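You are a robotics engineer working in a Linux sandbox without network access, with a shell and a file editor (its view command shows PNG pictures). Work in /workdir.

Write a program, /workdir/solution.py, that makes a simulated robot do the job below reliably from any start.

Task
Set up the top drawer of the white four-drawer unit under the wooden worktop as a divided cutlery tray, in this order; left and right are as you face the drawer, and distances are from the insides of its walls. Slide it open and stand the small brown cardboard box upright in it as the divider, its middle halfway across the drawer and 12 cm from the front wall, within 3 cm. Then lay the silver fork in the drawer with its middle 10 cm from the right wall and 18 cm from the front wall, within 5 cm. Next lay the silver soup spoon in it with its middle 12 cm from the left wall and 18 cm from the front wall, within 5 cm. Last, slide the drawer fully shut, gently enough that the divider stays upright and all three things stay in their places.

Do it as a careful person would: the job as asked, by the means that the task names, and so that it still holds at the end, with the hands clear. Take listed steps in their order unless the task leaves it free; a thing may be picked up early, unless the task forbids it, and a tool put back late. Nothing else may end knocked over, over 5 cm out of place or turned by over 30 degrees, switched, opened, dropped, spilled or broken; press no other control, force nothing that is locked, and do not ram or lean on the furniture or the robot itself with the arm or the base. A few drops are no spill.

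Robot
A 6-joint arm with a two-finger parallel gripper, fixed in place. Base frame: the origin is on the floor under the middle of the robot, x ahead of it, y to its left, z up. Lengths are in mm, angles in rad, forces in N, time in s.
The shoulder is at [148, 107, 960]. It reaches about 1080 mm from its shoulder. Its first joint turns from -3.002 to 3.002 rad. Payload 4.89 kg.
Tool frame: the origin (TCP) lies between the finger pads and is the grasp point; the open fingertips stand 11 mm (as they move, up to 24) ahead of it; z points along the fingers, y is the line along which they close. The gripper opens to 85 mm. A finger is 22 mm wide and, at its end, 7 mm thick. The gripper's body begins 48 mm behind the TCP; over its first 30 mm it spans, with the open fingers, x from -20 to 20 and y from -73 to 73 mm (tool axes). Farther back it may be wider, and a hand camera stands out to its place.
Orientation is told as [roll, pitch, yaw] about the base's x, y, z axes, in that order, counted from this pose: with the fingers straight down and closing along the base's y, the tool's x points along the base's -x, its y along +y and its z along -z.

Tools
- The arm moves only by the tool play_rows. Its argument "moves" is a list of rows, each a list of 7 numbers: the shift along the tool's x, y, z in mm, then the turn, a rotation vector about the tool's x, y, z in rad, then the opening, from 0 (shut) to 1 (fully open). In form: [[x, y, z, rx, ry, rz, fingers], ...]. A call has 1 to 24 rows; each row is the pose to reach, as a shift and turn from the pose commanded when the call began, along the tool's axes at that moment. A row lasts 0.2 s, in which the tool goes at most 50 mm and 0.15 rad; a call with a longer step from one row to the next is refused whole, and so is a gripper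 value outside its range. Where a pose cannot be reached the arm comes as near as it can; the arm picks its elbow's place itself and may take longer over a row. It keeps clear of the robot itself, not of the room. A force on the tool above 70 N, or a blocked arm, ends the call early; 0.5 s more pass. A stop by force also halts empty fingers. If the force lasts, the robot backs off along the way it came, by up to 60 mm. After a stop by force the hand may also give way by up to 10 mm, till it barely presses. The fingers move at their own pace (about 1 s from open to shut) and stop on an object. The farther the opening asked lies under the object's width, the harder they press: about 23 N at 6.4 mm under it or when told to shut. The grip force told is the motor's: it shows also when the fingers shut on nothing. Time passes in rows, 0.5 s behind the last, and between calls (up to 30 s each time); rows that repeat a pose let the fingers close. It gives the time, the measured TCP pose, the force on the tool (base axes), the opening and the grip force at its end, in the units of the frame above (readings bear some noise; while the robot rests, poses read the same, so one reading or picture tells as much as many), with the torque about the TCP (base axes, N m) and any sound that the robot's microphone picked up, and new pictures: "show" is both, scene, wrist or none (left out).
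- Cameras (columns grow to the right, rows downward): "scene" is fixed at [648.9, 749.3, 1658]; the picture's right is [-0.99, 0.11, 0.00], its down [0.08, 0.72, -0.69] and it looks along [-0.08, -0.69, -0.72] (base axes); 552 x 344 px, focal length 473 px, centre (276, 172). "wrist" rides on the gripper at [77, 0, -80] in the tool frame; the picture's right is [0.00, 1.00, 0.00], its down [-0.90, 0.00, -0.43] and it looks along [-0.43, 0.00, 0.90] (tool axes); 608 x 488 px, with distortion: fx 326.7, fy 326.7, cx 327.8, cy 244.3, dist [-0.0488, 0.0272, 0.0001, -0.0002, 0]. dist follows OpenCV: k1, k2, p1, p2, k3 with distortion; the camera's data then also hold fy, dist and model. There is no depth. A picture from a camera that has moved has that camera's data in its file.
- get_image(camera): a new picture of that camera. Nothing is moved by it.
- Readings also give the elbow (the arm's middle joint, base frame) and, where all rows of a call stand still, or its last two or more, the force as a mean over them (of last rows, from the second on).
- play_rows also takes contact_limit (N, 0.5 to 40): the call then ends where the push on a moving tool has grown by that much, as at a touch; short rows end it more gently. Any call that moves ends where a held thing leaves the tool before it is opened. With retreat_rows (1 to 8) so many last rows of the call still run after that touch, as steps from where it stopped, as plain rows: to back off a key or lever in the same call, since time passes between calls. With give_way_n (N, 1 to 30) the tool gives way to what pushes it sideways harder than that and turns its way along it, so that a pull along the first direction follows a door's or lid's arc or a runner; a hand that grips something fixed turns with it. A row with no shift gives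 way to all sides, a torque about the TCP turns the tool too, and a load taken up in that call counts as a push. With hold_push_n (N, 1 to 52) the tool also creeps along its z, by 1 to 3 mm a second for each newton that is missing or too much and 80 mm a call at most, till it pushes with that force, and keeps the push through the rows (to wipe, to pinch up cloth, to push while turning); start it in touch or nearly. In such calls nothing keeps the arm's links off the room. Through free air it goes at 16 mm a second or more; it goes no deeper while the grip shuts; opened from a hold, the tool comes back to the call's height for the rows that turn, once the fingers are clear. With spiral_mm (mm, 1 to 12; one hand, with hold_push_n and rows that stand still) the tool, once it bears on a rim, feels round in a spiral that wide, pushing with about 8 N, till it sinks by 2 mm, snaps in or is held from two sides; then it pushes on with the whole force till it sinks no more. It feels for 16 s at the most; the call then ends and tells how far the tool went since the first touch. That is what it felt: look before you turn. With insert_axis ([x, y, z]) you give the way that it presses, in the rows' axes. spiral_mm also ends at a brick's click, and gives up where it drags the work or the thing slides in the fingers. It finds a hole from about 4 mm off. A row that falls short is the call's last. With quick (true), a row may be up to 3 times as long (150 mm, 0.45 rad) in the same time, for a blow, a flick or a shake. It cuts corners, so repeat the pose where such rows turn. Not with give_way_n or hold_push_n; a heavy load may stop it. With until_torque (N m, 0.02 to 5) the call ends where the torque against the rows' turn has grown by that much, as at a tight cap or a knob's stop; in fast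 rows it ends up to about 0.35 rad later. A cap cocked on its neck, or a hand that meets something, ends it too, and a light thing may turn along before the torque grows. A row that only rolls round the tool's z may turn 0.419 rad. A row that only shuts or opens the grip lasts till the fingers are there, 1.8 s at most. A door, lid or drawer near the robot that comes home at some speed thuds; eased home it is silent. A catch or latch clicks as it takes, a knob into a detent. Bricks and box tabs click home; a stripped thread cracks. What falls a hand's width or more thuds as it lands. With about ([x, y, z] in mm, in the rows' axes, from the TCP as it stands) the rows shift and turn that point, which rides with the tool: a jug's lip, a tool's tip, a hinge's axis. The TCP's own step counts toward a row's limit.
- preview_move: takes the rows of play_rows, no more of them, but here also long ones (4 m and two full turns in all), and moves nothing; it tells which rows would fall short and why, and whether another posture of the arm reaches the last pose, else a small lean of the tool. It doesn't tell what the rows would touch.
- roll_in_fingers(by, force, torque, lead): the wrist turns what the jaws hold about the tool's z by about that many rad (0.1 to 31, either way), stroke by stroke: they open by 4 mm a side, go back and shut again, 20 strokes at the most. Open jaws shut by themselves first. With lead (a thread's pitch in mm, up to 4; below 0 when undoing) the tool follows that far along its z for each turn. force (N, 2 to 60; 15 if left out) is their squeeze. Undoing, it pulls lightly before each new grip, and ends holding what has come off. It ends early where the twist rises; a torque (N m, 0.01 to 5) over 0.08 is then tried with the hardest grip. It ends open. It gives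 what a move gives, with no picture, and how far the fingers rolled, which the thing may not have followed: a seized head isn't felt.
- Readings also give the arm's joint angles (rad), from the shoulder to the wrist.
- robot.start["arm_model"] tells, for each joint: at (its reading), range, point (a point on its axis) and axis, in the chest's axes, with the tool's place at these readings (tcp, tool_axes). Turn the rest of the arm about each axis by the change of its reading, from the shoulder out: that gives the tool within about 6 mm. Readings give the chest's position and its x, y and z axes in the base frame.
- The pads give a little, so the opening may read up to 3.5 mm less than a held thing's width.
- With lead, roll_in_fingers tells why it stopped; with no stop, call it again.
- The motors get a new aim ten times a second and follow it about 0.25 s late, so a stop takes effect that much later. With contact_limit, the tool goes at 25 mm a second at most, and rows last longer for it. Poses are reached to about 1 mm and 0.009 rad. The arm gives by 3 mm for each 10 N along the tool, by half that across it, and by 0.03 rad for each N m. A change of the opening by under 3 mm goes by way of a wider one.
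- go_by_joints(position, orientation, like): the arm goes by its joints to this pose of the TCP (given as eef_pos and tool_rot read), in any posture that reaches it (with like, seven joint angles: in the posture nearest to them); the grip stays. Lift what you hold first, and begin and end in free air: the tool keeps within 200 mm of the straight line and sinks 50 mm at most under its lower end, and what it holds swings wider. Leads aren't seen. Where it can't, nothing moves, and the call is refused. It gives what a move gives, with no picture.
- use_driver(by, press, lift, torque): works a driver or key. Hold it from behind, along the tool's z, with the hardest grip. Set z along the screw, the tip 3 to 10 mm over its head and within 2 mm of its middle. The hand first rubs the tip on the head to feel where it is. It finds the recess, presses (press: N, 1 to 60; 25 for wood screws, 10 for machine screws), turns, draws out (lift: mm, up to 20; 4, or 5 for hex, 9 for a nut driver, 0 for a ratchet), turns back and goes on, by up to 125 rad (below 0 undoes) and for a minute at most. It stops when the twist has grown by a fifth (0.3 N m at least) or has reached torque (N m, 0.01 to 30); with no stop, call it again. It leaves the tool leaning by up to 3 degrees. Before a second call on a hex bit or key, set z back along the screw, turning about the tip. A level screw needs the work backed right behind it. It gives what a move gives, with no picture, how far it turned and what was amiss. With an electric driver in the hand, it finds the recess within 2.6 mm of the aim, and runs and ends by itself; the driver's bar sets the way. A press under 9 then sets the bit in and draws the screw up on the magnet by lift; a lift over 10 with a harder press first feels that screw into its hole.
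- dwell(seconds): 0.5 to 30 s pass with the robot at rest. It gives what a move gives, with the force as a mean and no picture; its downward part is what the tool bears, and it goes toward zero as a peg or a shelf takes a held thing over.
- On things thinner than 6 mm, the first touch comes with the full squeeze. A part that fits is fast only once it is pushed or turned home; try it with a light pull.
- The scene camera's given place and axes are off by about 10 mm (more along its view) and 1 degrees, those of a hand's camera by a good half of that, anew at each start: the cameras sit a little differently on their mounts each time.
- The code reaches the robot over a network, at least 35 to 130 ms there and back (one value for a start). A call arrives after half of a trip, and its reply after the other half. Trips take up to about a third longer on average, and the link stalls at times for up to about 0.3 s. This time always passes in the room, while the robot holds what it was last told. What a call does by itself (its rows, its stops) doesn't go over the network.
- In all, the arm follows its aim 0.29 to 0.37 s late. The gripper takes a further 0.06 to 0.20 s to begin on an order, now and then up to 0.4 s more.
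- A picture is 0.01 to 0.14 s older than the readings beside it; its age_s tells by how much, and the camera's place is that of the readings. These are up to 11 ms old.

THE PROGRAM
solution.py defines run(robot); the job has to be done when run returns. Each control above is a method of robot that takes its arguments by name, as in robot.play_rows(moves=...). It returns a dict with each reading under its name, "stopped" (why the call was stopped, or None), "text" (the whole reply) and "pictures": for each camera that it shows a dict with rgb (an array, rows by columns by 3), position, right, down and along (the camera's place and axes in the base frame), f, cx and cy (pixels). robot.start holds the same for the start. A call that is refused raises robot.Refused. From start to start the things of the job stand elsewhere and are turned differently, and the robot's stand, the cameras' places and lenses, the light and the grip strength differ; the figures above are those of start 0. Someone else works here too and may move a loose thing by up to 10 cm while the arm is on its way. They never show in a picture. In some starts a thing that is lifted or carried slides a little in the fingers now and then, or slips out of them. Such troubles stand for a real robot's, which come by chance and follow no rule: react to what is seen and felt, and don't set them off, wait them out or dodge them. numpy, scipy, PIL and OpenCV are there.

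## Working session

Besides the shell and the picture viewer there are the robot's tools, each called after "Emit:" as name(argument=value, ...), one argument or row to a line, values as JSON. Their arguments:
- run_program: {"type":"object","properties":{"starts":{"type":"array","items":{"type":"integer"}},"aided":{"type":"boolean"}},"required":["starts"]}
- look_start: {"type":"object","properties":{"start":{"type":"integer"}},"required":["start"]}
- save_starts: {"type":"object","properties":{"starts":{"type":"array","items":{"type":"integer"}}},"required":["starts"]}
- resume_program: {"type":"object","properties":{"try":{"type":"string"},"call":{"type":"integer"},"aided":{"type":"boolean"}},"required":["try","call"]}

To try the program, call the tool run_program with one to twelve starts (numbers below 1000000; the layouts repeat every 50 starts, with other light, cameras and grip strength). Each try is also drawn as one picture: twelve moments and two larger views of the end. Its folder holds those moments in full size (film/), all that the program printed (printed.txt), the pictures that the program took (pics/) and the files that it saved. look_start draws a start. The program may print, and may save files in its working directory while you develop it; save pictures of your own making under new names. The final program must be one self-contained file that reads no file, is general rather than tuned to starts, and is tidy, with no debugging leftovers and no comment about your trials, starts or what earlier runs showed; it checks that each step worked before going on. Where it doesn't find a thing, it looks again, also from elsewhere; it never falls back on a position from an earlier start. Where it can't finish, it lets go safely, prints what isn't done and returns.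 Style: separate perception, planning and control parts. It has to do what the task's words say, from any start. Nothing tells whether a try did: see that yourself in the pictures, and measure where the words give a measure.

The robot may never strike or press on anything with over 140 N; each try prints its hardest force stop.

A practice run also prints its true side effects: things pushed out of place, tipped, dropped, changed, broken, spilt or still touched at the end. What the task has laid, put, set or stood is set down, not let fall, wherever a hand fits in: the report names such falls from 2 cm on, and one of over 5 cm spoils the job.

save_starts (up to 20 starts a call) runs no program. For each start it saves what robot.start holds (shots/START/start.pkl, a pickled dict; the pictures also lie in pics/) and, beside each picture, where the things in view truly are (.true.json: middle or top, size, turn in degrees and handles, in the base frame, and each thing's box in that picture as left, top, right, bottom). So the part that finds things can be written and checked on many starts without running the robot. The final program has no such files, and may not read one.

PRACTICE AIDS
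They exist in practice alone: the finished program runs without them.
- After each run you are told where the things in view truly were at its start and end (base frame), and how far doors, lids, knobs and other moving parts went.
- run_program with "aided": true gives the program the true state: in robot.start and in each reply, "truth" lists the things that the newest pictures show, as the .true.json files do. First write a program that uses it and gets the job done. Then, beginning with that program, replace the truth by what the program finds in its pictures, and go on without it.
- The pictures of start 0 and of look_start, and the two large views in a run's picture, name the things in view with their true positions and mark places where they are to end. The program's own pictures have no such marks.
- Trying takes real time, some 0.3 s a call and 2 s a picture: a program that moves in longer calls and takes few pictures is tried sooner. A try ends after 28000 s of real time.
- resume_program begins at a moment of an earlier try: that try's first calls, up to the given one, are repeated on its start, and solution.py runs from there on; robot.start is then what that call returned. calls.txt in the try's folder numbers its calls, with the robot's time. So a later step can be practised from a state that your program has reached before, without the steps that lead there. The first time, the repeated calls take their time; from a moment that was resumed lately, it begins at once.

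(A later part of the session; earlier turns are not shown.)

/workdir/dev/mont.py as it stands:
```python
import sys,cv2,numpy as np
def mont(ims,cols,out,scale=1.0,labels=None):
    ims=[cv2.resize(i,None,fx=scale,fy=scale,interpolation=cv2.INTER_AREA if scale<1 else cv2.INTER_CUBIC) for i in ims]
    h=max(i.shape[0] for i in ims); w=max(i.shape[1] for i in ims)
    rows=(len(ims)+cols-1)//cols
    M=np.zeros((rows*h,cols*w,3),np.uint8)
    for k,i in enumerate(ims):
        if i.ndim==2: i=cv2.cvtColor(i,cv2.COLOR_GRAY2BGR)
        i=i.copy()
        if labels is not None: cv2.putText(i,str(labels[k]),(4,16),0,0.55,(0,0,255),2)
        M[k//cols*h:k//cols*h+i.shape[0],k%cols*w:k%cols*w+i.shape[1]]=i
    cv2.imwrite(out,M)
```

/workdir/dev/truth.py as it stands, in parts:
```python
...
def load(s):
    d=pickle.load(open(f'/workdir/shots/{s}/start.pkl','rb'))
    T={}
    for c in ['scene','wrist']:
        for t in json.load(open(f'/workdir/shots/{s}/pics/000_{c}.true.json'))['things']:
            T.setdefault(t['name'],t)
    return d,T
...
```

View /workdir/runs/002_start1/pics/000_scene.png

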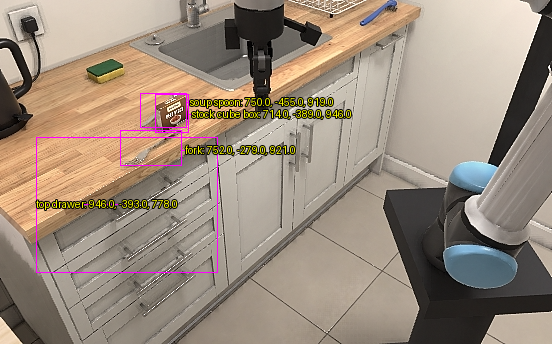

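```bash
cd /workdir; cat > dev/base.py <<'E'
import numpy as np, cv2, pickle
from scipy.spatial.transform import Rotation

UP = np.array([0.0, 0.0, 1.0])
FINGERS_DOWN = np.diag([-1.0, 1.0, -1.0])

def unit(v):
    v = np.asarray(v, float)
    return v / np.linalg.norm(v)

def turn(vector):
    return Rotation.from_rotvec(vector).as_matrix()

def turn_vector(matrix):
    return Rotation.from_matrix(matrix).as_rotvec()

def tool_axes(along, closing):
    z = unit(along)
    y = unit(closing - z * (z @ closing))
    return np.stack([np.cross(y, z), y, z], 1)

class Arm:
    def __init__(self, start):
        model = start["arm_model"]
        chest, origin = np.array(start["chest axes"]).T, np.array(start["chest position"])
        self.used = [i for i, a in enumerate(model["axis"]) if np.linalg.norm(a) > 0.5]
        self.rest = np.array(model["at"])[self.used]
        self.range = np.array(model["range"])[self.used]
        self.points = np.array(model["point"])[self.used] @ chest.T + origin
        self.axes = np.array([unit(chest @ model["axis"][i]) for i in self.used])
        self.tcp = chest @ model["tcp"] + origin
        self.tool = chest @ np.array(model["tool_axes"]).T
        self.skews = [np.cross(np.eye(3), a) for a in self.axes]
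        self.base = self.points[0]
    def forward(self, joints):
        rot, shift, points, axes = np.eye(3), np.zeros(3), [], []
        for point, axis, skew, angle in zip(self.points, self.axes, self.skews, joints - self.rest):
            points.append(rot @ point + shift)
            axes.append(rot @ axis)
            step = np.eye(3) + np.sin(angle) * skew + (1 - np.cos(angle)) * skew @ skew
            shift = shift + rot @ (point - step @ point)
            rot = rot @ step
        return rot @ self.tcp + shift, rot @ self.tool, np.array(points), np.array(axes)
    def solve(self, pos, rot, seed=None):
        if seed is None:
            out = pos - self.base
            seed = np.array([np.arctan2(out[1], out[0]) - 0.2, 0.3, 1.3, 1.6, np.pi / 2, 0.0])
            seed[5] = turn_vector(self.forward(seed)[1].T @ rot)[2]
        joints = np.array(seed, float)
        for _ in range(60):
            at, axes_at, points, axes = self.forward(joints)
            error = np.r_[(pos - at) / 300, turn_vector(rot @ axes_at.T)]
            if np.linalg.norm(error) < 1e-3:
                joints[5] = (joints[5] + np.pi) % (2 * np.pi) - np.pi
                return joints if abs(joints[5]) < self.range[5, 1] - 0.03 else None
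            jacobian = np.r_[np.cross(axes, at - points).T / 300, axes.T]
            step = np.linalg.solve(jacobian.T @ jacobian + 1e-3 * np.eye(6), jacobian.T @ error)
            joints += step * min(1, 0.4 / np.abs(step).max())
            joints[:5] = np.clip(joints[:5], self.range[:5, 0] + 0.03, self.range[:5, 1] - 0.03)
            joints[2] = max(joints[2], 0.15)
        return None

class Hand:
    def __init__(self, robot):
        self.robot, self.arm = robot, Arm(ARM_START if ARM_START else robot.start)
        self.reply = robot.start
        self.opening = min(1.0, robot.start["grip_width"] / 85)
        self.shots=[]
    @property
    def pos(self): return np.array(self.reply["eef_pos"])
    @property
    def rot(self): return Rotation.from_euler("xyz", self.reply["tool_rot"]).as_matrix() @ FINGERS_DOWN
    @property
    def joints(self): return np.array(self.reply["joint angles"])[self.arm.used]
    def play(self, poses, **options):
        for k in range(0, len(poses), 24):
            pos, rot = self.pos, self.rot
            rows = [[*map(float, rot.T @ (p - pos)), *map(float, turn_vector(rot.T @ r)), float(self.opening)] for p, r in poses[k:k + 24]]
            self.reply = self.robot.play_rows(moves=rows, **options)
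            self.log()
            if self.reply["stopped"]:
                return self.reply["stopped"]
    def log(self):
        r=self.reply
        print('t',r['time'],'pos',np.round(FR(self.pos),1),'F',np.round(FRV(r['force']),1),'w',r['grip_width'],'ff',r['finger_force'],'stop',r['stopped'], [l for l in r['text'].split('\n') if not l.startswith(('time','eef','tool_rot','force:','moment','grip_w','finger_f','joint','elbow','chest','pictures'))])
    def line(self, pos, rot=None, step=40, spin=0.13, **options):
        p0, r0 = self.pos, self.rot
        rot = r0 if rot is None else rot
        v = turn_vector(r0.T @ rot)
        n = max(1,int(np.ceil(max(np.linalg.norm(pos - p0) / step, np.linalg.norm(v) / spin))))
        return self.play([(p0 + (pos - p0) * t, r0 @ turn(v * t)) for t in np.arange(1, n + 1) / n], **options)
    def travel(self, pos, rot, step=40):
        p0, r0, q0 = self.pos, self.rot, self.joints
        q1 = self.arm.solve(pos, rot)
        assert q1 is not None, 'unreachable'
        dense = [(p0 + (pos - p0) * t, self.arm.forward(q0 + (q1 - q0) * t)[1]) for t in np.linspace(0, 1, 101)]
        cost = np.r_[0, np.cumsum([max(np.linalg.norm(b[0] - a[0]) / step, np.linalg.norm(turn_vector(a[1].T @ b[1])) / 0.12) for a, b in zip(dense, dense[1:])])]
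        n = max(1,int(np.ceil(cost[-1])))
        ts = np.interp(np.arange(1, n + 1) / n * cost[-1], cost, np.linspace(0, 1, 101))
        poses = [(p0 + (pos - p0) * t, self.arm.forward(q0 + (q1 - q0) * t)[1]) for t in ts]
        poses[-1] = (pos, rot)
        return self.play(poses)
    def grip(self, width):
        self.opening = width / 85
        return self.play([(self.pos, self.rot)])
    def look(self, cam='wrist', name=None):
        r = self.robot.get_image(camera=cam)
        pic = r['pictures'][cam]
        self.shots.append(dict(name=name,cam=cam,pic=pic,pos=self.pos,rot=self.rot,truth=r.get('truth'),width=self.reply['grip_width']))
        pickle.dump(dict(shots=self.shots,O=O,RF=RF),open('shots.pkl','wb'))
        return r
ARM_START=None
O=np.zeros(3);RF=np.eye(3)
def FR(p): return RF.T@(np.array(p)-O)
def FRV(v): return RF.T@np.array(v)
def W(x,y,z): return O+RF@np.array([x,y,z],float)
def WV(x,y,z): return RF@np.array([x,y,z],float)
def set_frame(truth):
    global O,RF
    things=truth['things'] if isinstance(truth,dict) else truth
    D=[t for t in things if t['name']=='top drawer'][0]
    a=-unit(D['axis']); O=np.array([*D['handles'][0][:2],0.])+a*D['now']; RF=np.stack([a,np.cross(UP,a),UP],1)
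def pitched(deg,yaw=0):
    t=np.radians(deg); c,s=np.cos(np.radians(yaw)),np.sin(np.radians(yaw))
    return tool_axes(WV(np.sin(t)*c,np.sin(t)*s,-np.cos(t)),WV(-s,c,0))
E
cat > dev/exp1.py <<'E'
def run(robot):
    print(robot.start['truth'])
    set_frame(robot.start['truth'])
    h=Hand(robot)
    h.travel(W(-50,-120,1150),pitched(0)); r=h.look(); print(r.keys()); print(r['text'])
    h.travel(W(100,-150,1130),pitched(10)); h.look()
    h.travel(W(50,-120,1150),pitched(0,70)); h.look()
    h.travel(W(-220,0,1100),pitched(10)); h.look()
    h.travel(W(-180,0,850),pitched(30)); h.look(); h.look('scene')
    t=np.radians(70)
    z=WV(np.sin(t),0,-np.cos(t))
    for sg in (1,-1):
        R=tool_axes(z,sg*UP); print(sg,h.arm.solve(W(0,0,796),R))
    R=tool_axes(z,UP)
    h.grip(45)
    h.travel(W(0,0,796)-z*120,R); h.look()
    h.line(W(0,0,796)-z*50); h.look()
    h.line(W(0,0,796),contact_limit=8); h.look(); h.look('scene')
    h.grip(0); h.look()
    h.line(h.pos+WV(-20,0,0),step=5)
    h.line(h.pos+WV(-110,0,0),step=15); r=h.look(); print(r['truth']); h.look('scene')
    h.grip(45)
    h.line(h.pos-z*60)
    h.line(h.pos+UP*150)
    h.travel(W(-120,0,1050),pitched(0)); r=h.look(); print(r['truth'])
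    h.travel(W(-70,0,1050),pitched(0,90)); r=h.look()
E
cat dev/base.py dev/exp1.py > solution.py
```

```text
(no output)
```

Emit:
run_program(
  starts=[1],
  aided=true,
)

```text
start 1: the program ran to its end; ended at 44 s after 32 calls; force stops 0; side effects: none; picture: runs/005_start1/film.png
truly, at the start (base frame, mm): top drawer middle [946.0, -393.0, 778.0], slid to 0.0 (shut 0.0, open 475.0); stock cube box middle [714.0, -389.0, 946.0], turned -135.0 degrees; fork middle [752.0, -279.0, 921.0], turned 53.0 degrees; soup spoon middle [750.0, -455.0, 919.0], turned -124.0 degrees
truly, at the end (base frame, mm): top drawer middle [855.0, -302.0, 778.0], slid to 129.5 (shut 0.0, open 475.0); stock cube box middle [714.0, -389.0, 946.0], turned -135.0 degrees; fork middle [752.0, -279.0, 921.0], turned 53.0 degrees; soup spoon middle [750.0, -455.0, 919.0], turned -124.0 degrees; kettle switch middle [1086.0, -389.0, 948.0], turned to 0.0 degrees (shut 0.0, open 14.0)
truly, parts that move: top drawer slides from 0 (shut) to 475 (open) mm: 0 at the start, 0 to 129.5 on the way, 129.5 at the end; kettle switch turns from 0 (shut) to 14 (open) degrees: 0 at the start, 0 to 0 on the way, 0 at the end; second drawer slides from 0 (shut) to 475 (open) mm: 0 at the start, 0 to 0 on the way, 0 at the end; third drawer slides from 0 (shut) to 475 (open) mm: 0 at the start, 0 to 0 on the way, 0 at the end
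 [-46.7   1.  814.6] F [-0.4  0.1 -0.3] w 45.2 ff 0.0 stop None []
t 24.4 pos [-2.000e-01 -1.000e-01  7.953e+02] F [ 0.1 -0.8 -0.6] w 45.2 ff 0.0 stop None []
t 26.9 pos [ 4.000e-01 -5.000e-01  7.958e+02] F [0.1 0.5 2.4] w 11.4 ff 19.8 stop None ['mean force: [0.53, 0.05, 0.95]']
t 28.6 pos [-1.970e+01 -6.000e-01  7.956e+02] F [ 3.7 -0.4  1.7] w 11.4 ff 20.3 stop None []
t 31.0 pos [-1.293e+02 -5.000e-01  7.957e+02] F [ 3.5 -3.3  4.5] w 11.4 ff 19.8 stop None []
[{'name': 'top drawer', 'centre': [855.0, -302.0, 778.0], 'handles': [[681.0, -128.0, 796.0]], 'moves': 'slides', 'axis': [-0.71, 0.71, 0.0], 'now': 129.5, 'shut_open': [0.0, 475.0]}, {'name': 'stock cube box', 'centre': [714.0, -389.0, 946.0], 'size': [88.0, 24.0, 72.0], 'yaw': -135.0, 'tilt': 0, 'foot_top_z': [910.0, 982.0]}, {'name': 'fork', 'centre': [752.0, -279.0, 921.0], 'size': [195.0, 25.0, 22.0], 'yaw': 53.0, 'tilt': 0, 'foot_top_z': [910.0, 932.0], 'handles': [[735.0, -301.0, 917.0]]}, {'name': 'soup spoon', 'centre': [750.0, -455.0, 919.0], 'size': [177.0, 45.0, 18.0], 'yaw': -124.0, 'tilt': 0, 'foot_top_z': [910.0, 928.0], 'handles': [[763.0, -435.0, 919.0]]}, {'name': 'second drawer', 'centre': [946.0, -393.0, 635.0], 'handles': [[773.0, -220.0, 652.0]], 'moves': 'slides', 'axis': [-0.71, 0.71, 0.0], 'now': 0.0, 'shut_open': [0.0, 475.0]}]
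t 33.1 pos [-1.293e+02 -6.000e-01  7.957e+02] F [ 0.1 -0.1  0. ] w 45.3 ff 0.1 stop None ['mean force: [0.1, 0.07, 0.32]']
t 34.3 pos [-1.866e+02  2.000e-01  8.145e+02] F [ 0.1  0.1 -0.6] w 45.3 ff 0.1 stop None []
t 35.8 pos [-187.2    1.1  962.9] F [-0.5  0.1  0. ] w 45.3 ff 0.2 stop None []
t 40.0 pos [-1.2100e+02 -5.0000e-01  1.0527e+03] F [-0.2 -0.8  0.7] w 45.3 ff 0.0 stop None []
[{'name': 'top drawer', 'centre': [855.0, -302.0, 778.0], 'handles': [[681.0, -128.0, 796.0]], 'moves': 'slides', 'axis': [-0.71, 0.71, 0.0], 'now': 129.5, 'shut_open': [0.0, 475.0]}, {'name': 'stock cube box', 'centre': [714.0, -389.0, 946.0], 'size': [88.0, 24.0, 72.0], 'yaw': -135.0, 'tilt': 0, 'foot_top_z': [910.0, 982.0]}, {'name': 'fork', 'centre': [752.0, -279.0, 921.0], 'size': [195.0, 25.0, 22.0], 'yaw': 53.0, 'tilt': 0, 'foot_top_z': [910.0, 932.0], 'handles': [[735.0, -301.0, 917.0]]}, {'name': 'soup spoon', 'centre': [750.0, -455.0, 919.0], 'size': [177.0, 45.0, 18.0], 'yaw': -124.0, 'tilt': 0, 'foot_top_z': [910.0, 928.0], 'handles': [[763.0, -435.0, 919.0]]}]
t 43.7 pos [-6.8800e+01 -6.0000e-01  1.0494e+03] F [ 0.1 -1.2  0.9] w 45.3 ff 0.0 stop None []
```

```bash
cd /workdir; ls runs/005_start1 runs/005_start1/pics; head -c 3500 runs/005_start1/printed.txt; python3 -c "
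import sys,glob; sys.path.insert(0,'dev')
from mont import *
F=sorted(glob.glob('runs/005_start1/pics/*wrist.png'))[1:]
mont([cv2.imread(f) for f in F],3,'view/a.png',1.0,[f.split('/')[-1] for f in F])
"
```

```text
runs/005_start1:
calls.txt
film
film.png
pics
printed.txt
shots.pkl
solution.py

runs/005_start1/pics:
000_scene.json
000_scene.png
000_wrist.json
000_wrist.png
002_wrist.json
002_wrist.png
004_wrist.json
004_wrist.png
007_wrist.json
007_wrist.png
010_wrist.json
010_wrist.png
012_wrist.json
012_wrist.png
013_scene.json
013_scene.png
017_wrist.json
017_wrist.png
019_wrist.json
019_wrist.png
021_wrist.json
021_wrist.png
022_scene.json
022_scene.png
024_wrist.json
024_wrist.png
028_wrist.json
028_wrist.png
029_scene.json
029_scene.png
035_wrist.json
035_wrist.png
037_wrist.json
037_wrist.png
[{'name': 'top drawer', 'centre': [946.0, -393.0, 778.0], 'handles': [[773.0, -220.0, 796.0]], 'moves': 'slides', 'axis': [-0.71, 0.71, 0.0], 'now': 0.0, 'shut_open': [0.0, 475.0]}, {'name': 'stock cube box', 'centre': [714.0, -389.0, 946.0], 'size': [88.0, 24.0, 72.0], 'yaw': -135.0, 'tilt': 0, 'foot_top_z': [910.0, 982.0]}, {'name': 'fork', 'centre': [752.0, -279.0, 921.0], 'size': [195.0, 25.0, 22.0], 'yaw': 53.0, 'tilt': 0, 'foot_top_z': [910.0, 932.0], 'handles': [[735.0, -301.0, 917.0]]}, {'name': 'soup spoon', 'centre': [750.0, -455.0, 919.0], 'size': [177.0, 45.0, 18.0], 'yaw': -124.0, 'tilt': 0, 'foot_top_z': [910.0, 928.0], 'handles': [[763.0, -435.0, 919.0]]}]
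t 2.4 pos [ -50.9 -119.9 1152. ] F [ 0.1  0.2 -0.2] w 85.1 ff 0.1 stop None []
dict_keys(['stopped', 'text', 'taken', 'truth', 'pictures'])
taken
t 4.9 pos [  99.3 -153.1 1127.8] F [-0.2  0.1 -0.8] w 85.1 ff 0.1 stop None []
t 8.3 pos [  51.2 -117.8 1150.5] F [0.5 0.5 0.3] w 85.1 ff 0.1 stop None []
t 12.3 pos [-2.1950e+02  1.0000e+00  1.1014e+03] F [0.1 0.4 0.2] w 85.1 ff 0.0 stop None []
t 14.6 pos [-1.812e+02  7.000e-01  8.499e+02] F [-0.1 -0.4  0. ] w 85.1 ff 0.1 stop None []
1 [-0.35073326  1.08790855  1.72896709  4.00603816  1.97777398  1.72841787]
-1 [-0.35073159  1.08791536  1.72895916  4.00603649  1.97777559 -1.41317504]
t 16.4 pos [-1.812e+02  4.000e-01  8.500e+02] F [0.4 0.5 0.8] w 45.2 ff 0.0 stop None ['mean force: [-0.28, 0.09, -0.07]']
t 20.2 pos [-110.9   -2.2  835.5] F [0.2 0.9 0.4] w 45.2 ff 0.1 stop None []
t 21.5 pos [-46.7   1.  814.6] F [-0.4  0.1 -0.3] w 45.2 ff 0.0 stop None []
t 24.4 pos [-2.000e-01 -1.000e-01  7.953e+02] F [ 0.1 -0.8 -0.6] w 45.2 ff 0.0 stop None []
t 26.9 pos [ 4.000e-01 -5.000e-01  7.958e+02] F [0.1 0.5 2.4] w 11.4 ff 19.8 stop None ['mean force: [0.53, 0.05, 0.95]']
t 28.6 pos [-1.970e+01 -6.000e-01  7.956e+02] F [ 3.7 -0.4  1.7] w 11.4 ff 20.3 stop None []
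t 31.0 pos [-1.293e+02 -5.000e-01  7.957e+02] F [ 3.5 -3.3  4.5] w 11.4 ff 19.8 stop None []
[{'name': 'top drawer', 'centre': [855.0, -302.0, 778.0], 'handles': [[681.0, -128.0, 796.0]], 'moves': 'slides', 'axis': [-0.71, 0.71, 0.0], 'now': 129.5, 'shut_open': [0.0, 475.0]}, {'name': 'stock cube box', 'centre': [714.0, -389.0, 946.0], 'size': [88.0, 24.0, 72.0], 'yaw': -135.0, 'tilt': 0, 'foot_top_z': [910.0, 982.0]}, {'name': 'fork', 'centre': [752.0, -279.0, 921.0], 'size': [195.0, 25.0, 22.0], 'yaw': 53.0, 'tilt': 0, 'foot_top_z': [910.0, 932.0], 'handles': [[735.0, -301.0, 917.0]]}, {'name': 'soup spoon', 'centre': [750.0, -455.0, 919.0], 'size': [177.0, 45.0, 18.0], 'yaw': -124.0, 'tilt': 0, 'foot_top_z': [910.0, 928.0], 'handles': [[763.0, -435.0, 919.0]]}, {'name': 'second drawer', 'centre': [946.0, -393.0, 635.0], 'handles': [[773.0, -220.0, 652.0]], 'moves': 'slides', 'axis': [-0.71, 0.71, 0.0], 'now': 0.0, 'shut_open': [0.0, 475.0]}]
t 33.1 pos [-1.293e+02 -6.000e-01  7.957e+02] F [ 0.1 -0.1  0. ] w 45.3 ff 0.1 stop None ['mean force: [0.1, 0.07, 0.32]']
t 34.3 pos [-1.866e+02  2.000e-01  8.145e+02] F [ 0.1  0.1 -0.6] w 45.3 ff 0.1 stop None []
t 35.8 pos [-187.2    1.1  962.9] F [-0.5  0.1  0. ] w 45.3 ff 0.2 stop None []
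t 40.0 pos [-1.2100e+02 -5.0000e-01  1.0527e+03] F [-0.2 -0.8  0.7] w 45.3 ff 0.0 stop None []
[{'name': 'top drawer', 'centre': [855.0, -302.0, 778.0], 'handles': [[681.0, -128.0, 796.0]], 'moves': 'slides', 'axis': [-0.71, 0.71, 0.0], 'now': 129.5, 'shut_open': [0.0, 475.0]}, {'name': 'stock cube box', 'centre': [714.0, -389.0, 946.0], 'siz
```

View /workdir/view/a.png

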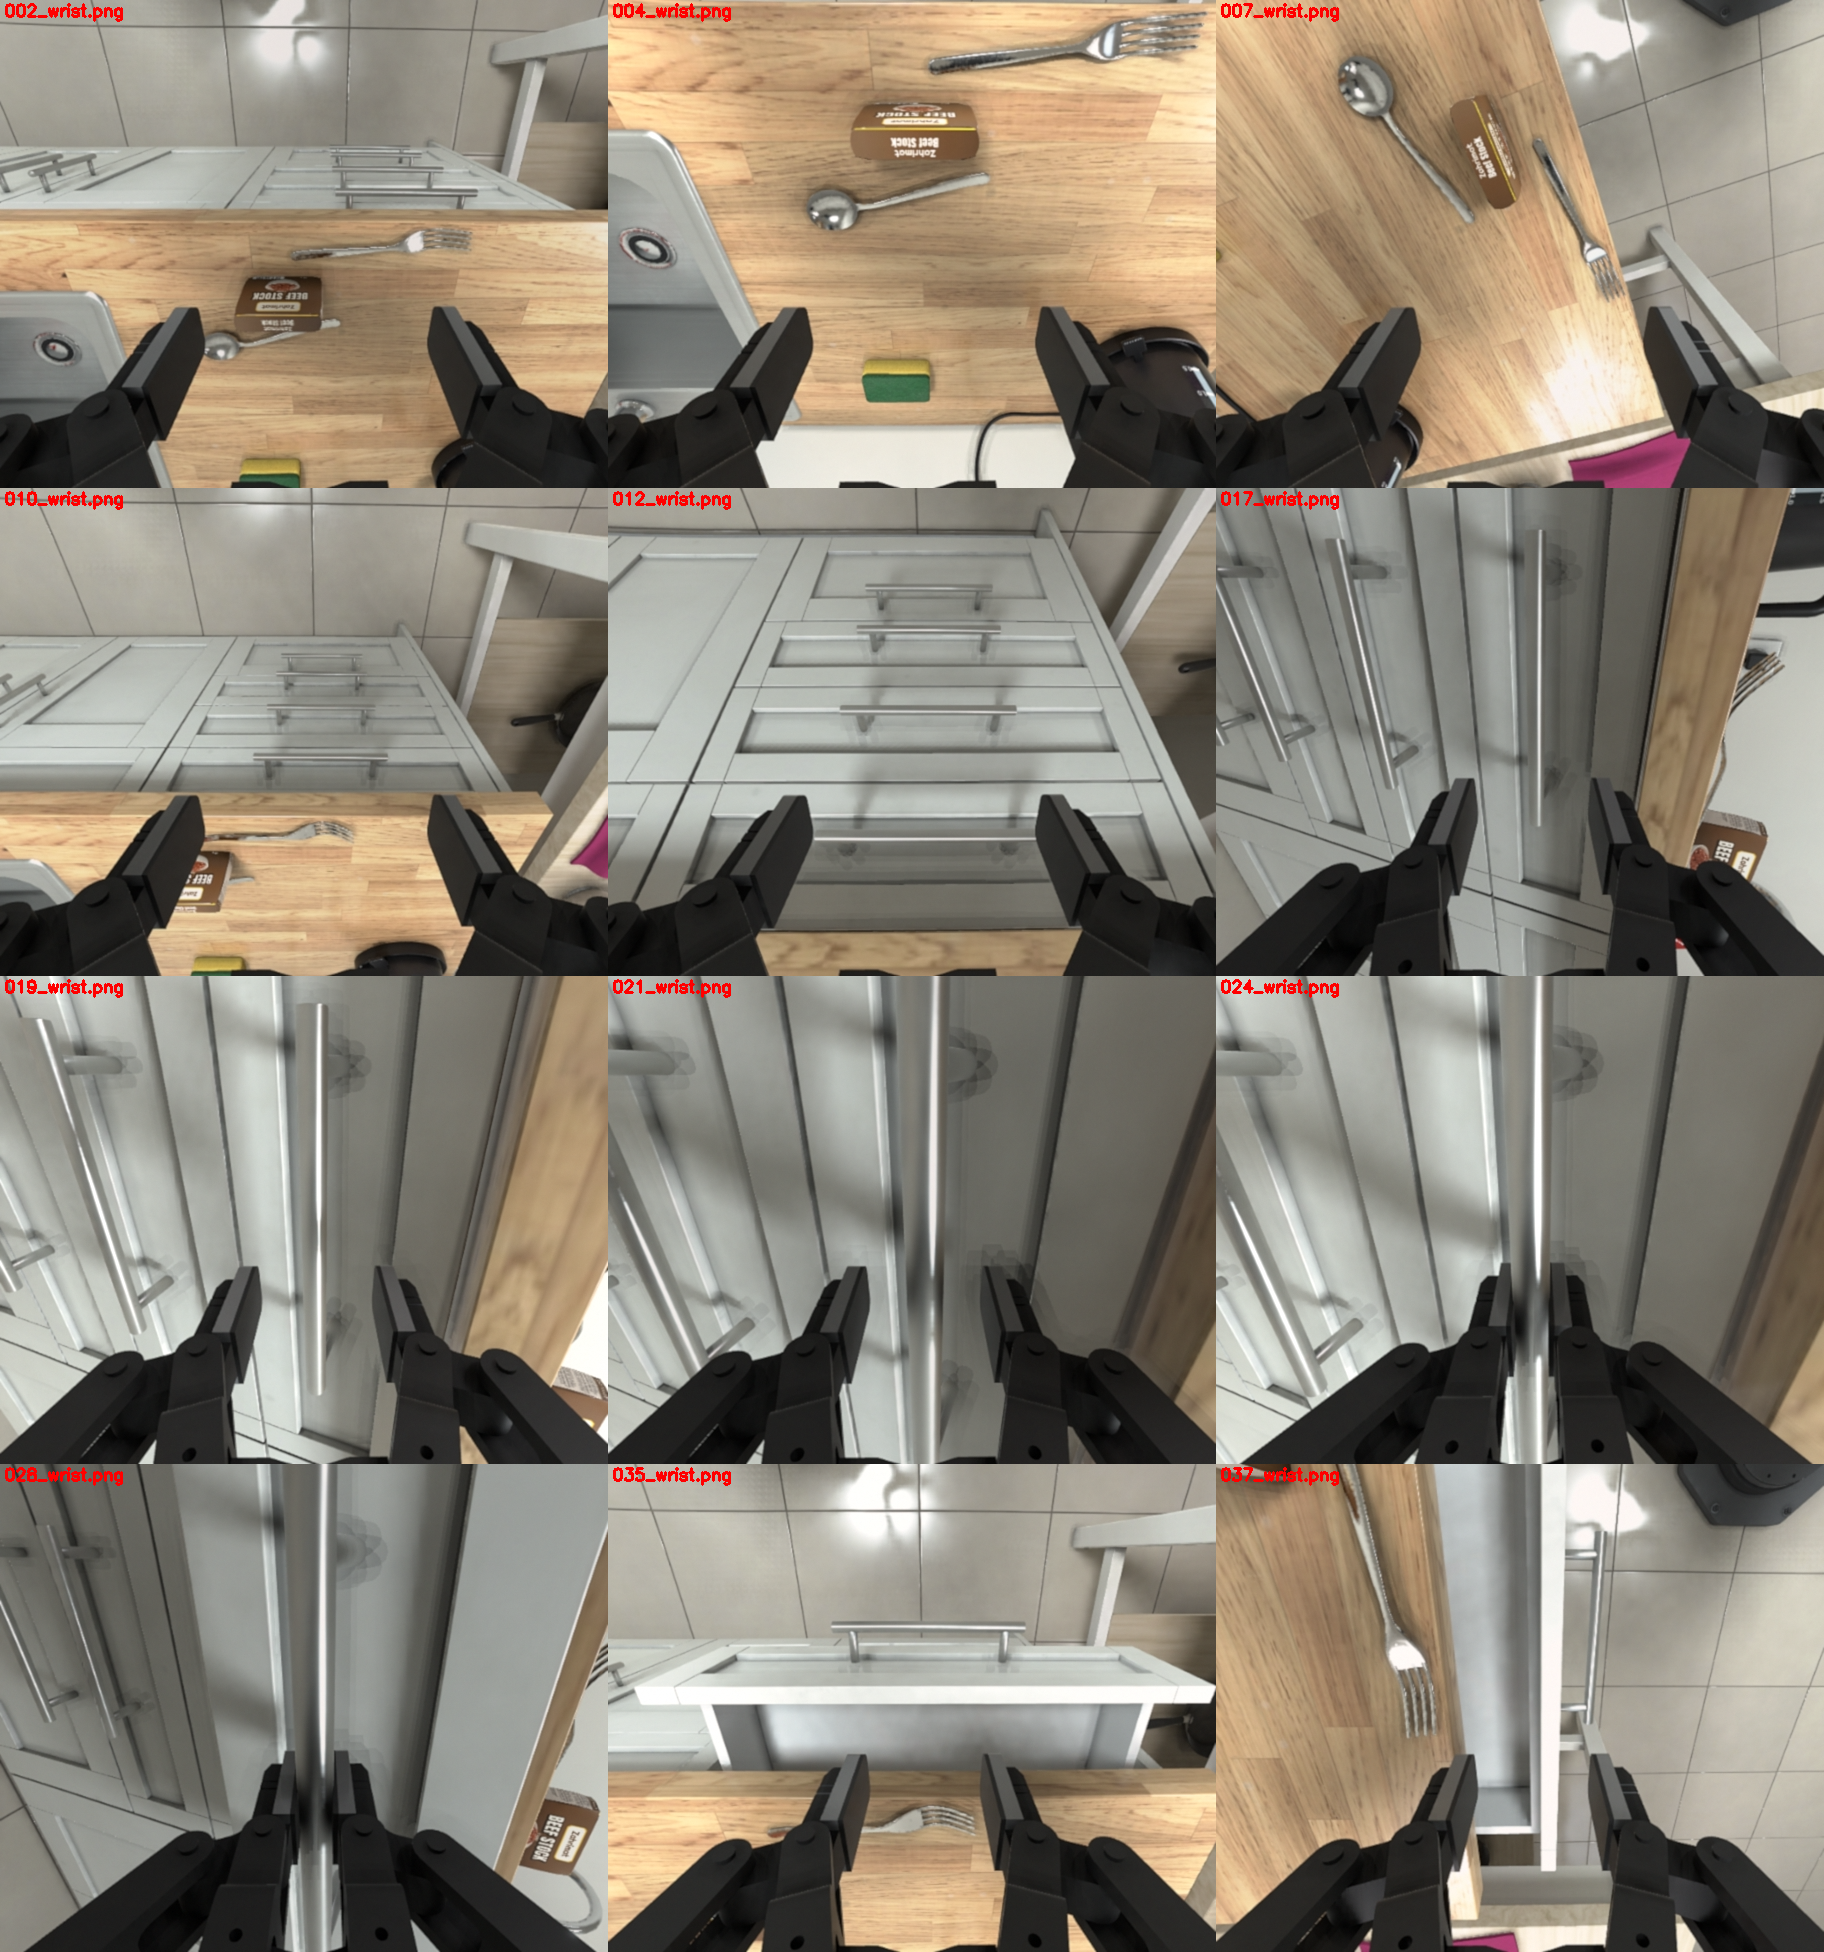

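```bash
cd /workdir; cat > dev/cam.py <<'E'
import numpy as np, cv2
from scipy.optimize import least_squares
from base import *
class View:
    def __init__(self, picture, mount=np.zeros(6)):
        self.picture=picture
        self.rgb = np.ascontiguousarray(picture["rgb"], np.uint8)
        given = np.stack([picture["right"], picture["down"], picture["along"]], 1)
        self.position = np.array(picture["position"]) + given @ mount[:3]
        self.axes = given @ turn(mount[3:])
        self.focal = np.array([picture["f"], picture.get("fy", picture["f"])])
        self.centre = np.array([picture["cx"], picture["cy"]]) - PIXOFF
        self.dist = np.array(picture.get("dist", np.zeros(5)), float)
    def distort(self, xy):
        k1, k2, p1, p2, k3 = self.dist
        x, y = xy[..., 0], xy[..., 1]
        r2 = x * x + y * y
        gain = 1 + r2 * (k1 + r2 * (k2 + r2 * k3))
        return np.stack([x * gain + 2 * p1 * x * y + p2 * (r2 + 2 * x * x), y * gain + p1 * (r2 + 2 * y * y) + 2 * p2 * x * y], -1)
    def project(self, points):
        local = (np.asarray(points) - self.position) @ self.axes
        return self.distort(np.clip(local[..., :2] / np.maximum(local[..., 2:], 1e-3),-3,3)) * self.focal + self.centre
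    def rays(self, pixels):
        seen = (np.asarray(pixels, float) - self.centre) / self.focal
        xy = seen.copy()
        for _ in range(8):
            xy += seen - self.distort(xy)
        return np.concatenate([xy, np.ones_like(xy[..., :1])], -1) @ self.axes.T
    def on_plane(self, pixels, level, normal=UP):
        rays = self.rays(pixels)
        return self.position + rays * ((level - self.position @ normal) / (rays @ normal))[..., None]
    def sample(self, points):
        px = self.project(points).astype(np.float32)
        h,w=self.rgb.shape[:2]
        ok=(px[...,0]>1)&(px[...,0]<w-2)&(px[...,1]>1)&(px[...,1]<h-2)
        return cv2.remap(self.rgb, px[..., 0], px[..., 1], cv2.INTER_LINEAR),ok
PIXOFF=0.5
def grid(o,a,b,ra,rb,step):
    A,B=np.meshgrid(np.arange(*ra,step),np.arange(*rb,step),indexing='ij')
    return o+A[...,None]*a+B[...,None]*b
def calibrate(pics,G,z0=910,fixz=False,verbose=True):
    V=[View(p) for p in pics]
    M=[]
    for v in V:
        im,ok=v.sample(G)
        f=im.astype(np.float32); wood=ok&(f[...,0]-f[...,2]>0.22*f[...,0])&(f[...,0]>90)
        g=np.log(f[...,1]+10); g=cv2.GaussianBlur(g,(0,0),0.8)-cv2.GaussianBlur(g,(0,0),5)
        M.append((g,cv2.erode(wood.astype(np.uint8),np.ones((41,41),np.uint8),borderValue=0)>0))
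    obs=[]
    from scipy.ndimage import map_coordinates
    for i in range(len(V)):
        for j in range(i):
            both=M[i][1]&M[j][1]; n=0
            for r in range(45,G.shape[0]-45,20):
                for c in range(45,G.shape[1]-45,20):
                    if not both[r,c]: continue
                    s=cv2.matchTemplate(M[j][0][r-44:r+45,c-44:c+45],M[i][0][r-18:r+19,c-18:c+19],cv2.TM_CCOEFF_NORMED)
                    a,b=np.unravel_index(s.argmax(),s.shape)
                    if s[a,b]<0.6 or min(a,b)==0 or max(a,b)==s.shape[0]-1: continue
                    da=0.5*(s[a-1,b]-s[a+1,b])/(s[a-1,b]-2*s[a,b]+s[a+1,b]); db=0.5*(s[a,b-1]-s[a,b+1])/(s[a,b-1]-2*s[a,b]+s[a,b+1])
                    q=G[r,c]+(a+da-26)*(G[1,0]-G[0,0])+(b+db-26)*(G[0,1]-G[0,0])
                    obs.append((i,j,*V[i].project(G[r,c]),*V[j].project(q))); n+=1
            if verbose: print(i,j,n)
    obs=np.array(obs)
    def res(x):
        VV=[View(p,x[:6]) for p in pics]; out=np.zeros((len(obs),2))
        for k,v in enumerate(VV):
            m=obs[:,0]==k; out[m]+=v.on_plane(obs[m,2:4],z0+x[6])[:,:2]
            m=obs[:,1]==k; out[m]-=v.on_plane(obs[m,4:6],z0+x[6])[:,:2]
        return np.r_[out.ravel(),x[:3]/10,x[3:6]/0.02,x[6]*(100 if fixz else 0.02)]
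    s=least_squares(res,np.zeros(7),loss='soft_l1',f_scale=0.5,x_scale=[1,1,1,.003,.003,.003,1])
    if verbose: print(np.round(s.x[:3],2),np.round(np.degrees(s.x[3:6]),2),'z',z0+s.x[6],'med',np.median(np.abs(s.fun[:-7])),'before',np.median(np.abs(res(np.zeros(7))[:-7])))
    return s.x
E
cat > dev/t1.py <<'E'
import sys; sys.path.insert(0,'/workdir/dev')
from cam import *; from mont import mont
D=pickle.load(open('runs/005_start1/shots.pkl','rb')); S=[s for s in D['shots'] if s['cam']=='wrist']; O,RF=D['O'],D['RF']
G=grid(O+910*UP,RF[:,0],RF[:,1],(0,500),(-450,350),1.0)
x=calibrate([s['pic'] for s in S[:4]],G)
x=calibrate([s['pic'] for s in S[:4]]+[s['pic'] for s in S[-2:]],G)
x2=calibrate([s['pic'] for s in S[:4]]+[s['pic'] for s in S[-2:]],G,fixz=True,verbose=True)
np.save('dev/m1.npy',x2)
E
python3 dev/t1.py | grep -v '^[0-9] [0-9] '
```

```text
[ 1.87 -2.73 -1.83] [-0.02  0.75 -0.01] z 905.6203228638461 med 0.21769456959390254 before 2.3009867016992303
[ 2.15 -2.17 -2.68] [-0.01  0.74 -0.01] z 906.4811065276439 med 0.24959802831142497 before 2.498205286710629
[ 2.51 -0.59 -5.54] [-0.03  0.73 -0.01] z 909.9929385337338 med 0.32635755143252254 before 2.498205286710629
```

```bash
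cd /workdir; cat > dev/t2.py <<'E'
import sys; sys.path.insert(0,'/workdir/dev')
import cam
from cam import *; from mont import mont
D=pickle.load(open('runs/005_start1/shots.pkl','rb')); S=[s for s in D['shots'] if s['cam']=='wrist']; O,RF=D['O'],D['RF']
G=grid(O+910*UP,RF[:,0],RF[:,1],(0,500),(-450,350),1.0)
P=[s['pic'] for s in S[:4]]+[s['pic'] for s in S[-2:]]
print([p['age_s'] for p in P])
for fs in (0.98,0.99,1.0,1.01,1.02):
    PP=[dict(p,f=p['f']*fs,fy=p['fy']*fs) for p in P]
    print(fs); calibrate(PP,G)
x=calibrate(P,G)
ims=[]
for p in P:
    G=grid(O+(910+x[6])*UP,-RF[:,0],-RF[:,1],(-500,60),(-350,450),1.0)
    im,ok=View(p,x[:6]).sample(G); im[~ok]=0; ims.append(im[...,::-1])
mont(ims,2,'view/a.png',1.0)
E
python3 dev/t2.py | grep -v '^[0-9] [0-9] '
```

```text
[0.027, 0.049, 0.054, 0.036, 0.032, 0.055]
0.98
[2.28 1.9  2.19] [ 0.48  0.79 -0.09] z 908.0233585633346 med 0.42923740211438144 before 3.125070741745162
0.99
[ 2.26 -0.21 -0.24] [ 0.22  0.76 -0.04] z 907.266407575328 med 0.31792745927029387 before 1.6950186175074293
1.0
[ 2.15 -2.17 -2.68] [-0.01  0.74 -0.01] z 906.4811065276439 med 0.24959802831142497 before 2.498205286710629
1.01
[ 2.24 -4.18 -5.09] [-0.25  0.7   0.03] z 905.8212787718963 med 0.27152678686377385 before 5.7015445973400745
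1.02
[ 2.34 -6.01 -7.66] [-0.47  0.65  0.05] z 905.1790633340776 med 0.36413406868818754 before 7.575488512683307
[ 2.15 -2.17 -2.68] [-0.01  0.74 -0.01] z 906.4811065276439 med 0.24959802831142497 before 2.498205286710629
```

View /workdir/view/a.png

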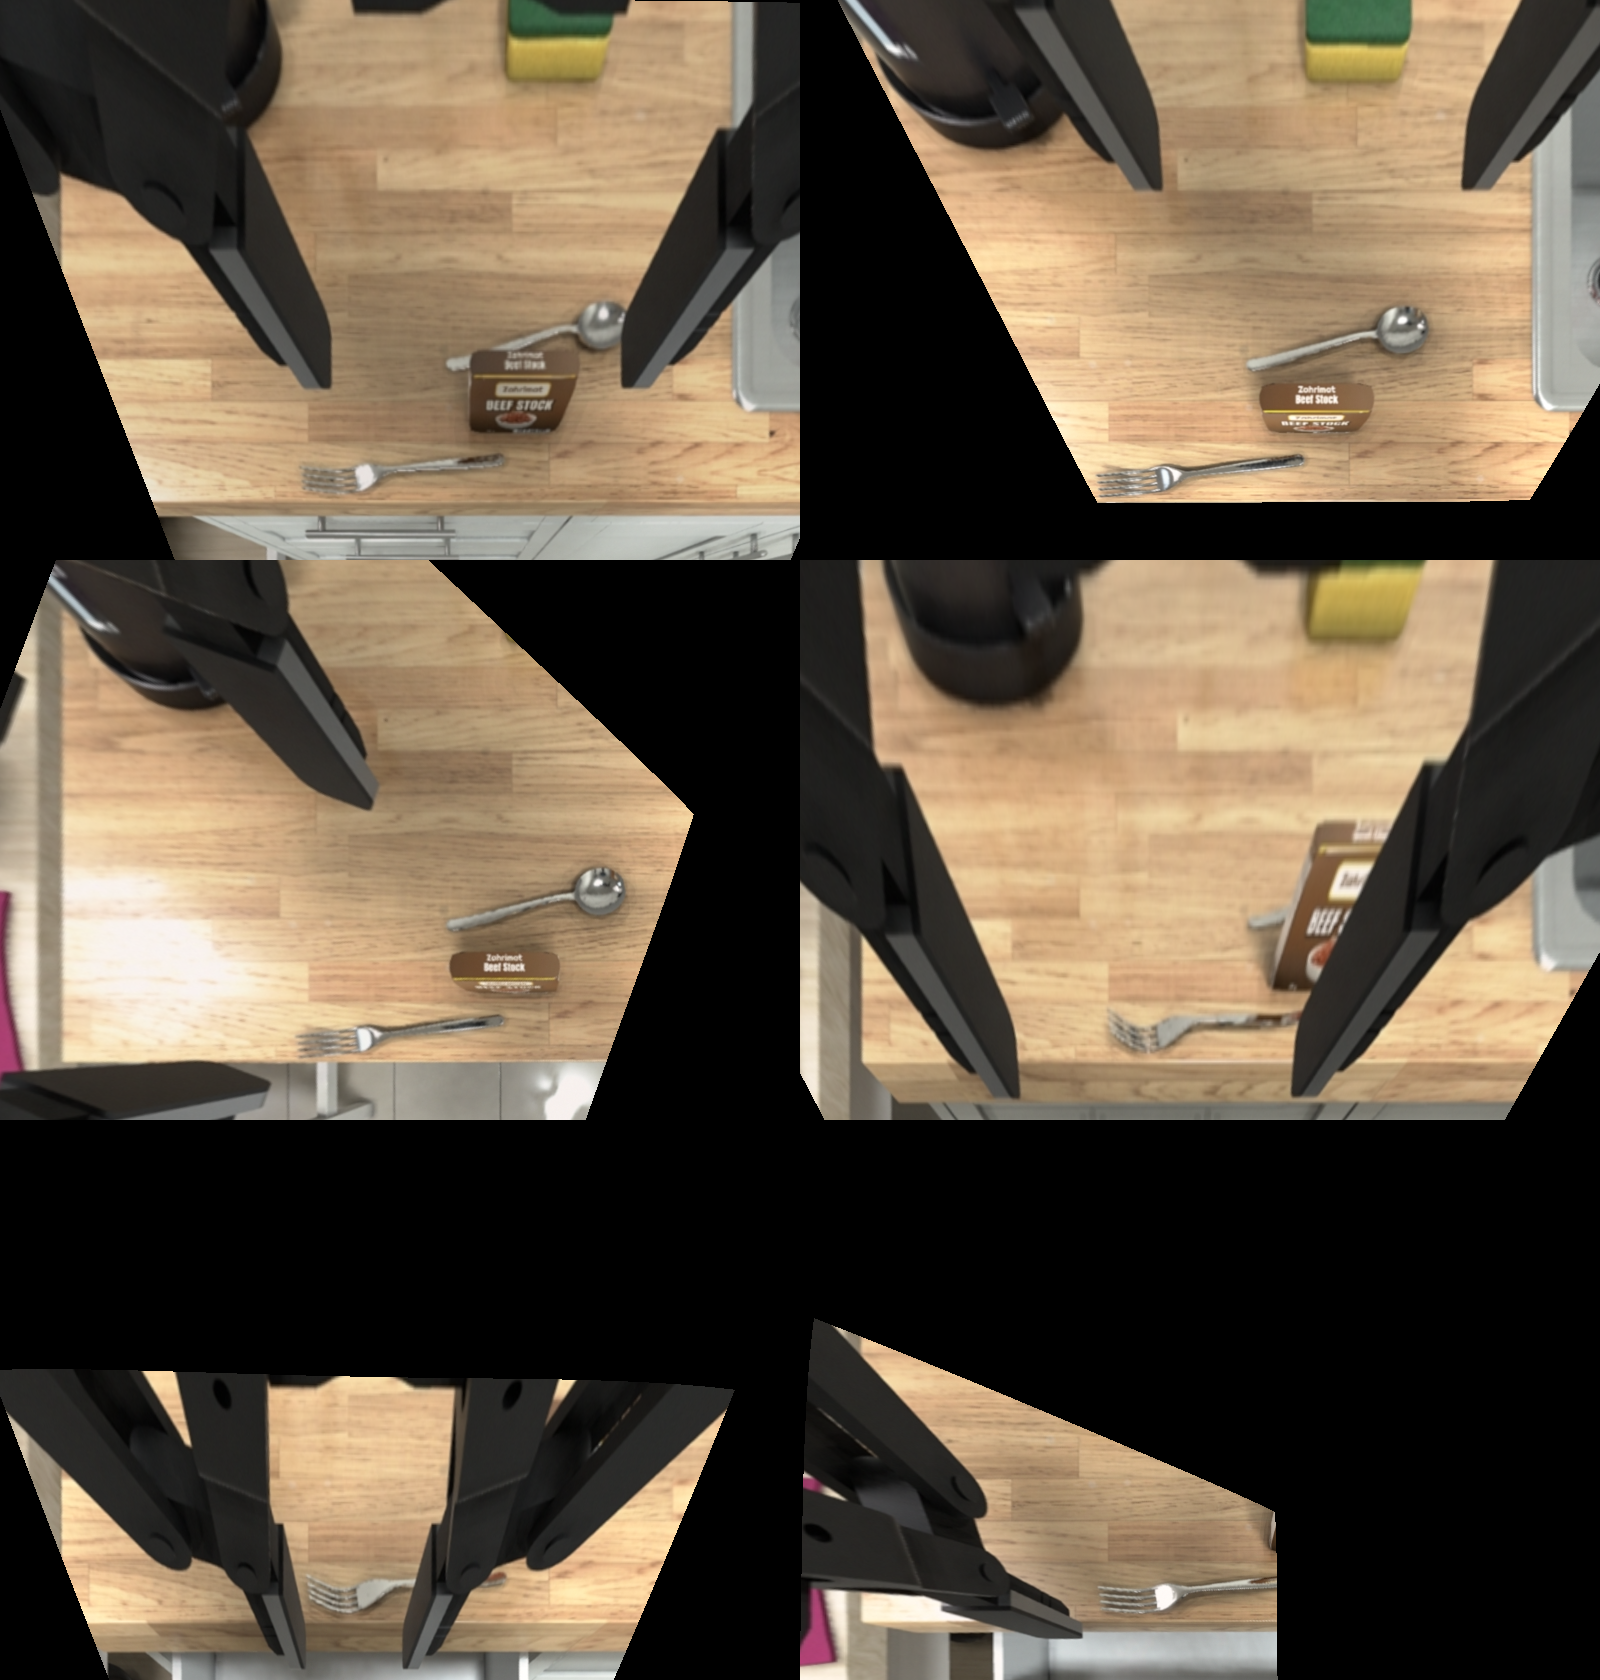

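```bash
cd /workdir; cat > dev/t3.py <<'E'
import sys; sys.path.insert(0,'/workdir/dev')
from cam import *; from mont import mont
D=pickle.load(open('runs/005_start1/shots.pkl','rb')); S=[s for s in D['shots'] if s['cam']=='wrist']; O,RF=D['O'],D['RF']
x=np.load('dev/m1.npy')
np.set_printoptions(precision=1,suppress=True,linewidth=200)
for z in (850,860,870):
  for s in S[-2:]:
    v=View(s['pic'],x[:6])
    xs=np.arange(-150,10,0.5)
    G=grid(O+z*UP,RF[:,0],RF[:,1],(-150,10),(-20,20),0.5)
    im,ok=v.sample(G); g=im[...,1].mean(1); d=np.gradient(g)
    from scipy.signal import find_peaks
    pk,_=find_peaks(abs(d),height=2.5)
    print(z,RF.T@(v.position-O),[(float(xs[k]),round(float(d[k]))) for k in pk])
  v=View(S[-2]['pic'],x[:6])
  for xx in (-90,-60):
    ys=np.arange(-300,300,0.5)
    G=grid(O+z*UP,RF[:,0],RF[:,1],(xx-3,xx+3),(-300,300),0.5)
    im,ok=v.sample(G); g=im[...,1].mean(0); d=np.gradient(g)
    pk,_=find_peaks(abs(d),height=2.5)
    print('   y',xx,[(float(ys[k]),round(float(d[k]))) for k in pk])
E
python3 dev/t3.py; tail -5 runs/005_start1/calls.txt | cut -c1-200
```

```text
850 [-201.     2.4 1137.8] [(-146.0, -6), (-142.5, 28), (-140.0, -26), (-136.0, 5), (-131.0, 5), (-126.5, 14), (-124.5, -8), (-117.5, 5), (-115.5, -5), (-113.5, -5), (-111.5, -5), (-109.5, 7), (-85.0, 15), (-66.5, -25)]
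850 [ -70.8  -80.1 1134.8] [(-132.5, -9), (-131.0, 10), (-125.0, -8), (-122.0, 28), (-119.0, -21), (-115.0, 7), (-92.0, 21), (-73.5, -29), (-69.5, 3), (-62.0, -5), (-42.0, 3), (4.0, -8)]
   y -90 [(-297.0, -13), (-291.0, 9), (-284.5, 2), (266.5, -6), (269.5, -6), (272.5, -6), (278.5, -11)]
   y -60 [(-225.0, 9), (-213.0, -30), (-171.5, -5), (-168.5, 6), (-164.5, 5), (-162.5, 6), (-161.0, 5), (170.0, -8), (173.5, 3), (213.0, 19), (224.5, -30), (290.5, -8)]
860 [-201.     2.4 1137.8] [(-148.0, -6), (-144.5, 29), (-142.0, -27), (-138.0, 6), (-133.5, 5), (-129.5, 13), (-127.5, -8), (-120.5, 5), (-118.5, -5), (-116.5, -5), (-115.0, -5), (-113.0, 7), (-89.0, 15), (-71.0, -26), (6.0, 3)]
860 [ -70.8  -80.1 1134.8] [(-130.5, -10), (-128.5, 10), (-123.0, -9), (-120.0, 27), (-117.0, -22), (-113.5, 7), (-91.5, 22), (-73.5, -29), (-69.5, 3), (-62.5, -5), (-43.0, 3), (1.5, -9), (7.0, -5)]
   y -90 [(-295.5, 36), (-286.5, -10), (-281.5, 7), (-278.0, 5), (-272.5, 5), (-236.0, -4), (265.5, -5), (271.5, -38)]
   y -60 [(-217.0, 8), (-205.5, -29), (-165.5, -4), (-163.0, 6), (-159.0, 5), (-156.0, 6), (164.5, -8), (205.5, 20), (217.0, -34), (282.5, -7)]
870 [-201.     2.4 1137.8] [(-146.5, 30), (-144.0, -27), (-140.5, 6), (-136.0, 6), (-132.0, 14), (-130.0, -9), (-123.5, 5), (-121.0, -5), (-119.5, -5), (-118.0, -5), (-116.0, 8), (-93.0, 15), (-76.0, -24), (-1.5, 3)]
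870 [ -70.8  -80.1 1134.8] [(-128.0, -9), (-126.5, 11), (-121.0, -9), (-118.5, 28), (-115.5, -24), (-112.0, 8), (-90.5, 22), (-73.0, -31), (-69.5, 3), (-62.5, -6), (-44.0, 3), (-35.5, 3), (-1.0, -9), (4.5, -5)]
   y -90 [(-286.5, 36), (-266.5, -3), (-263.0, 21), (-227.5, -7), (-226.0, 7), (226.0, -5), (227.5, 5), (262.5, -59)]
   y -60 [(-209.0, 8), (-198.0, -28), (-159.5, -4), (-157.0, 7), (-151.5, 7), (-148.0, 6), (158.5, -8), (198.5, 22), (209.0, -38), (243.5, 9), (248.5, -7), (250.5, 3), (252.5, -6), (274.5, -6)]
28 35.8 s play_rows
29 40.0 s play_rows
30 40.1 s get_image
31 43.7 s play_rows
32 43.9 s get_image
```

```bash
cd /workdir; python3 - <<'E'
import re
s=open('dev/base.py').read()
s=s.replace("print('t',r['time'],'pos',np.round(FR(self.pos),1),'F',np.round(FRV(r['force']),1),'w',r['grip_width'],'ff',r['finger_force'],'stop',r['stopped'], [","print('t',r['time'],'pos',np.round(FR(self.pos),1).tolist(),'F',np.round(FRV(r['force']),1).tolist(),'w',r['grip_width'],'ff',r['finger_force'],r['stopped'] or '', [")
s=s.replace("'pictures'))])","'pictures','mean f'))] or '')")
s=s.replace("self.robot, self.arm = robot, Arm(ARM_START if ARM_START else robot.start)","self.robot, self.arm = robot, Arm(robot.start)")
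s+='''
def show_truth(r):
    for t in r['truth']:
        if 'drawer' in t['name']:
            if t['name']=='top drawer': print('   drawer',t['now'])
        elif 'yaw' in t: print('  ',t['name'],np.round(FR(t['centre'])).tolist(),round((t['yaw']-np.degrees(np.arctan2(RF[1,0],RF[0,0]))+180)%360-180),'tilt',t['tilt'],t['foot_top_z'])
def thing(r,name): return [t for t in r['truth'] if t['name']==name][0]
'''
open('dev/base.py','w').write(s)
E
cat > dev/exp2.py <<'E'
def run(robot):
    print(robot.start.keys())
    set_frame(robot.start['truth'])
    h=Hand(robot)
    h.grip(50)
    h.line(W(-82,0,900)); h.look()
    h.line(W(-82,0,862),contact_limit=6); h.look('scene')
    h.grip(0); h.look()
    h.line(h.pos+WV(-220,0,0),step=20); show_truth(h.look()); h.look('scene')
    h.grip(50)
    h.line(h.pos+UP*120)
    h.travel(W(-150,0,1100),pitched(0)); h.grip(85); h.look()
    h.travel(W(-150,0,1100),pitched(0,90)); h.look()
    h.travel(W(-150,0,1100),pitched(0,-90)); h.look()
    h.travel(W(-120,0,1100),pitched(-20,0)); h.look()
    h.grip(0)
    h.travel(W(-160,0,900),pitched(0,0)); 
    h.line(W(-160,0,790)); h.line(W(-160,0,700),contact_limit=5); h.look(); h.look('scene')
    h.line(h.pos+UP*20)
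    h.line(W(-160,100,h.pos[2])); h.line(W(-160,250,h.pos[2]),contact_limit=5)
    h.line(W(-160,-100,h.pos[2])); h.line(W(-160,-250,h.pos[2]),contact_limit=5)
    h.line(W(-160,0,h.pos[2])); h.line(W(-160,0,1000))
    h.line(W(60,150,1000)); h.line(W(60,150,900),contact_limit=3)
    h.line(W(60,150,1000))
    for w in (12,25,45,85):
        h.grip(w); h.line(W(60,150,945)); h.line(W(60,150,900),contact_limit=3); 
        h.line(W(60,150,960))
    h.line(W(60,150,1100))
E
cat dev/base.py dev/exp2.py > solution.py
```

```text
(no output)
```

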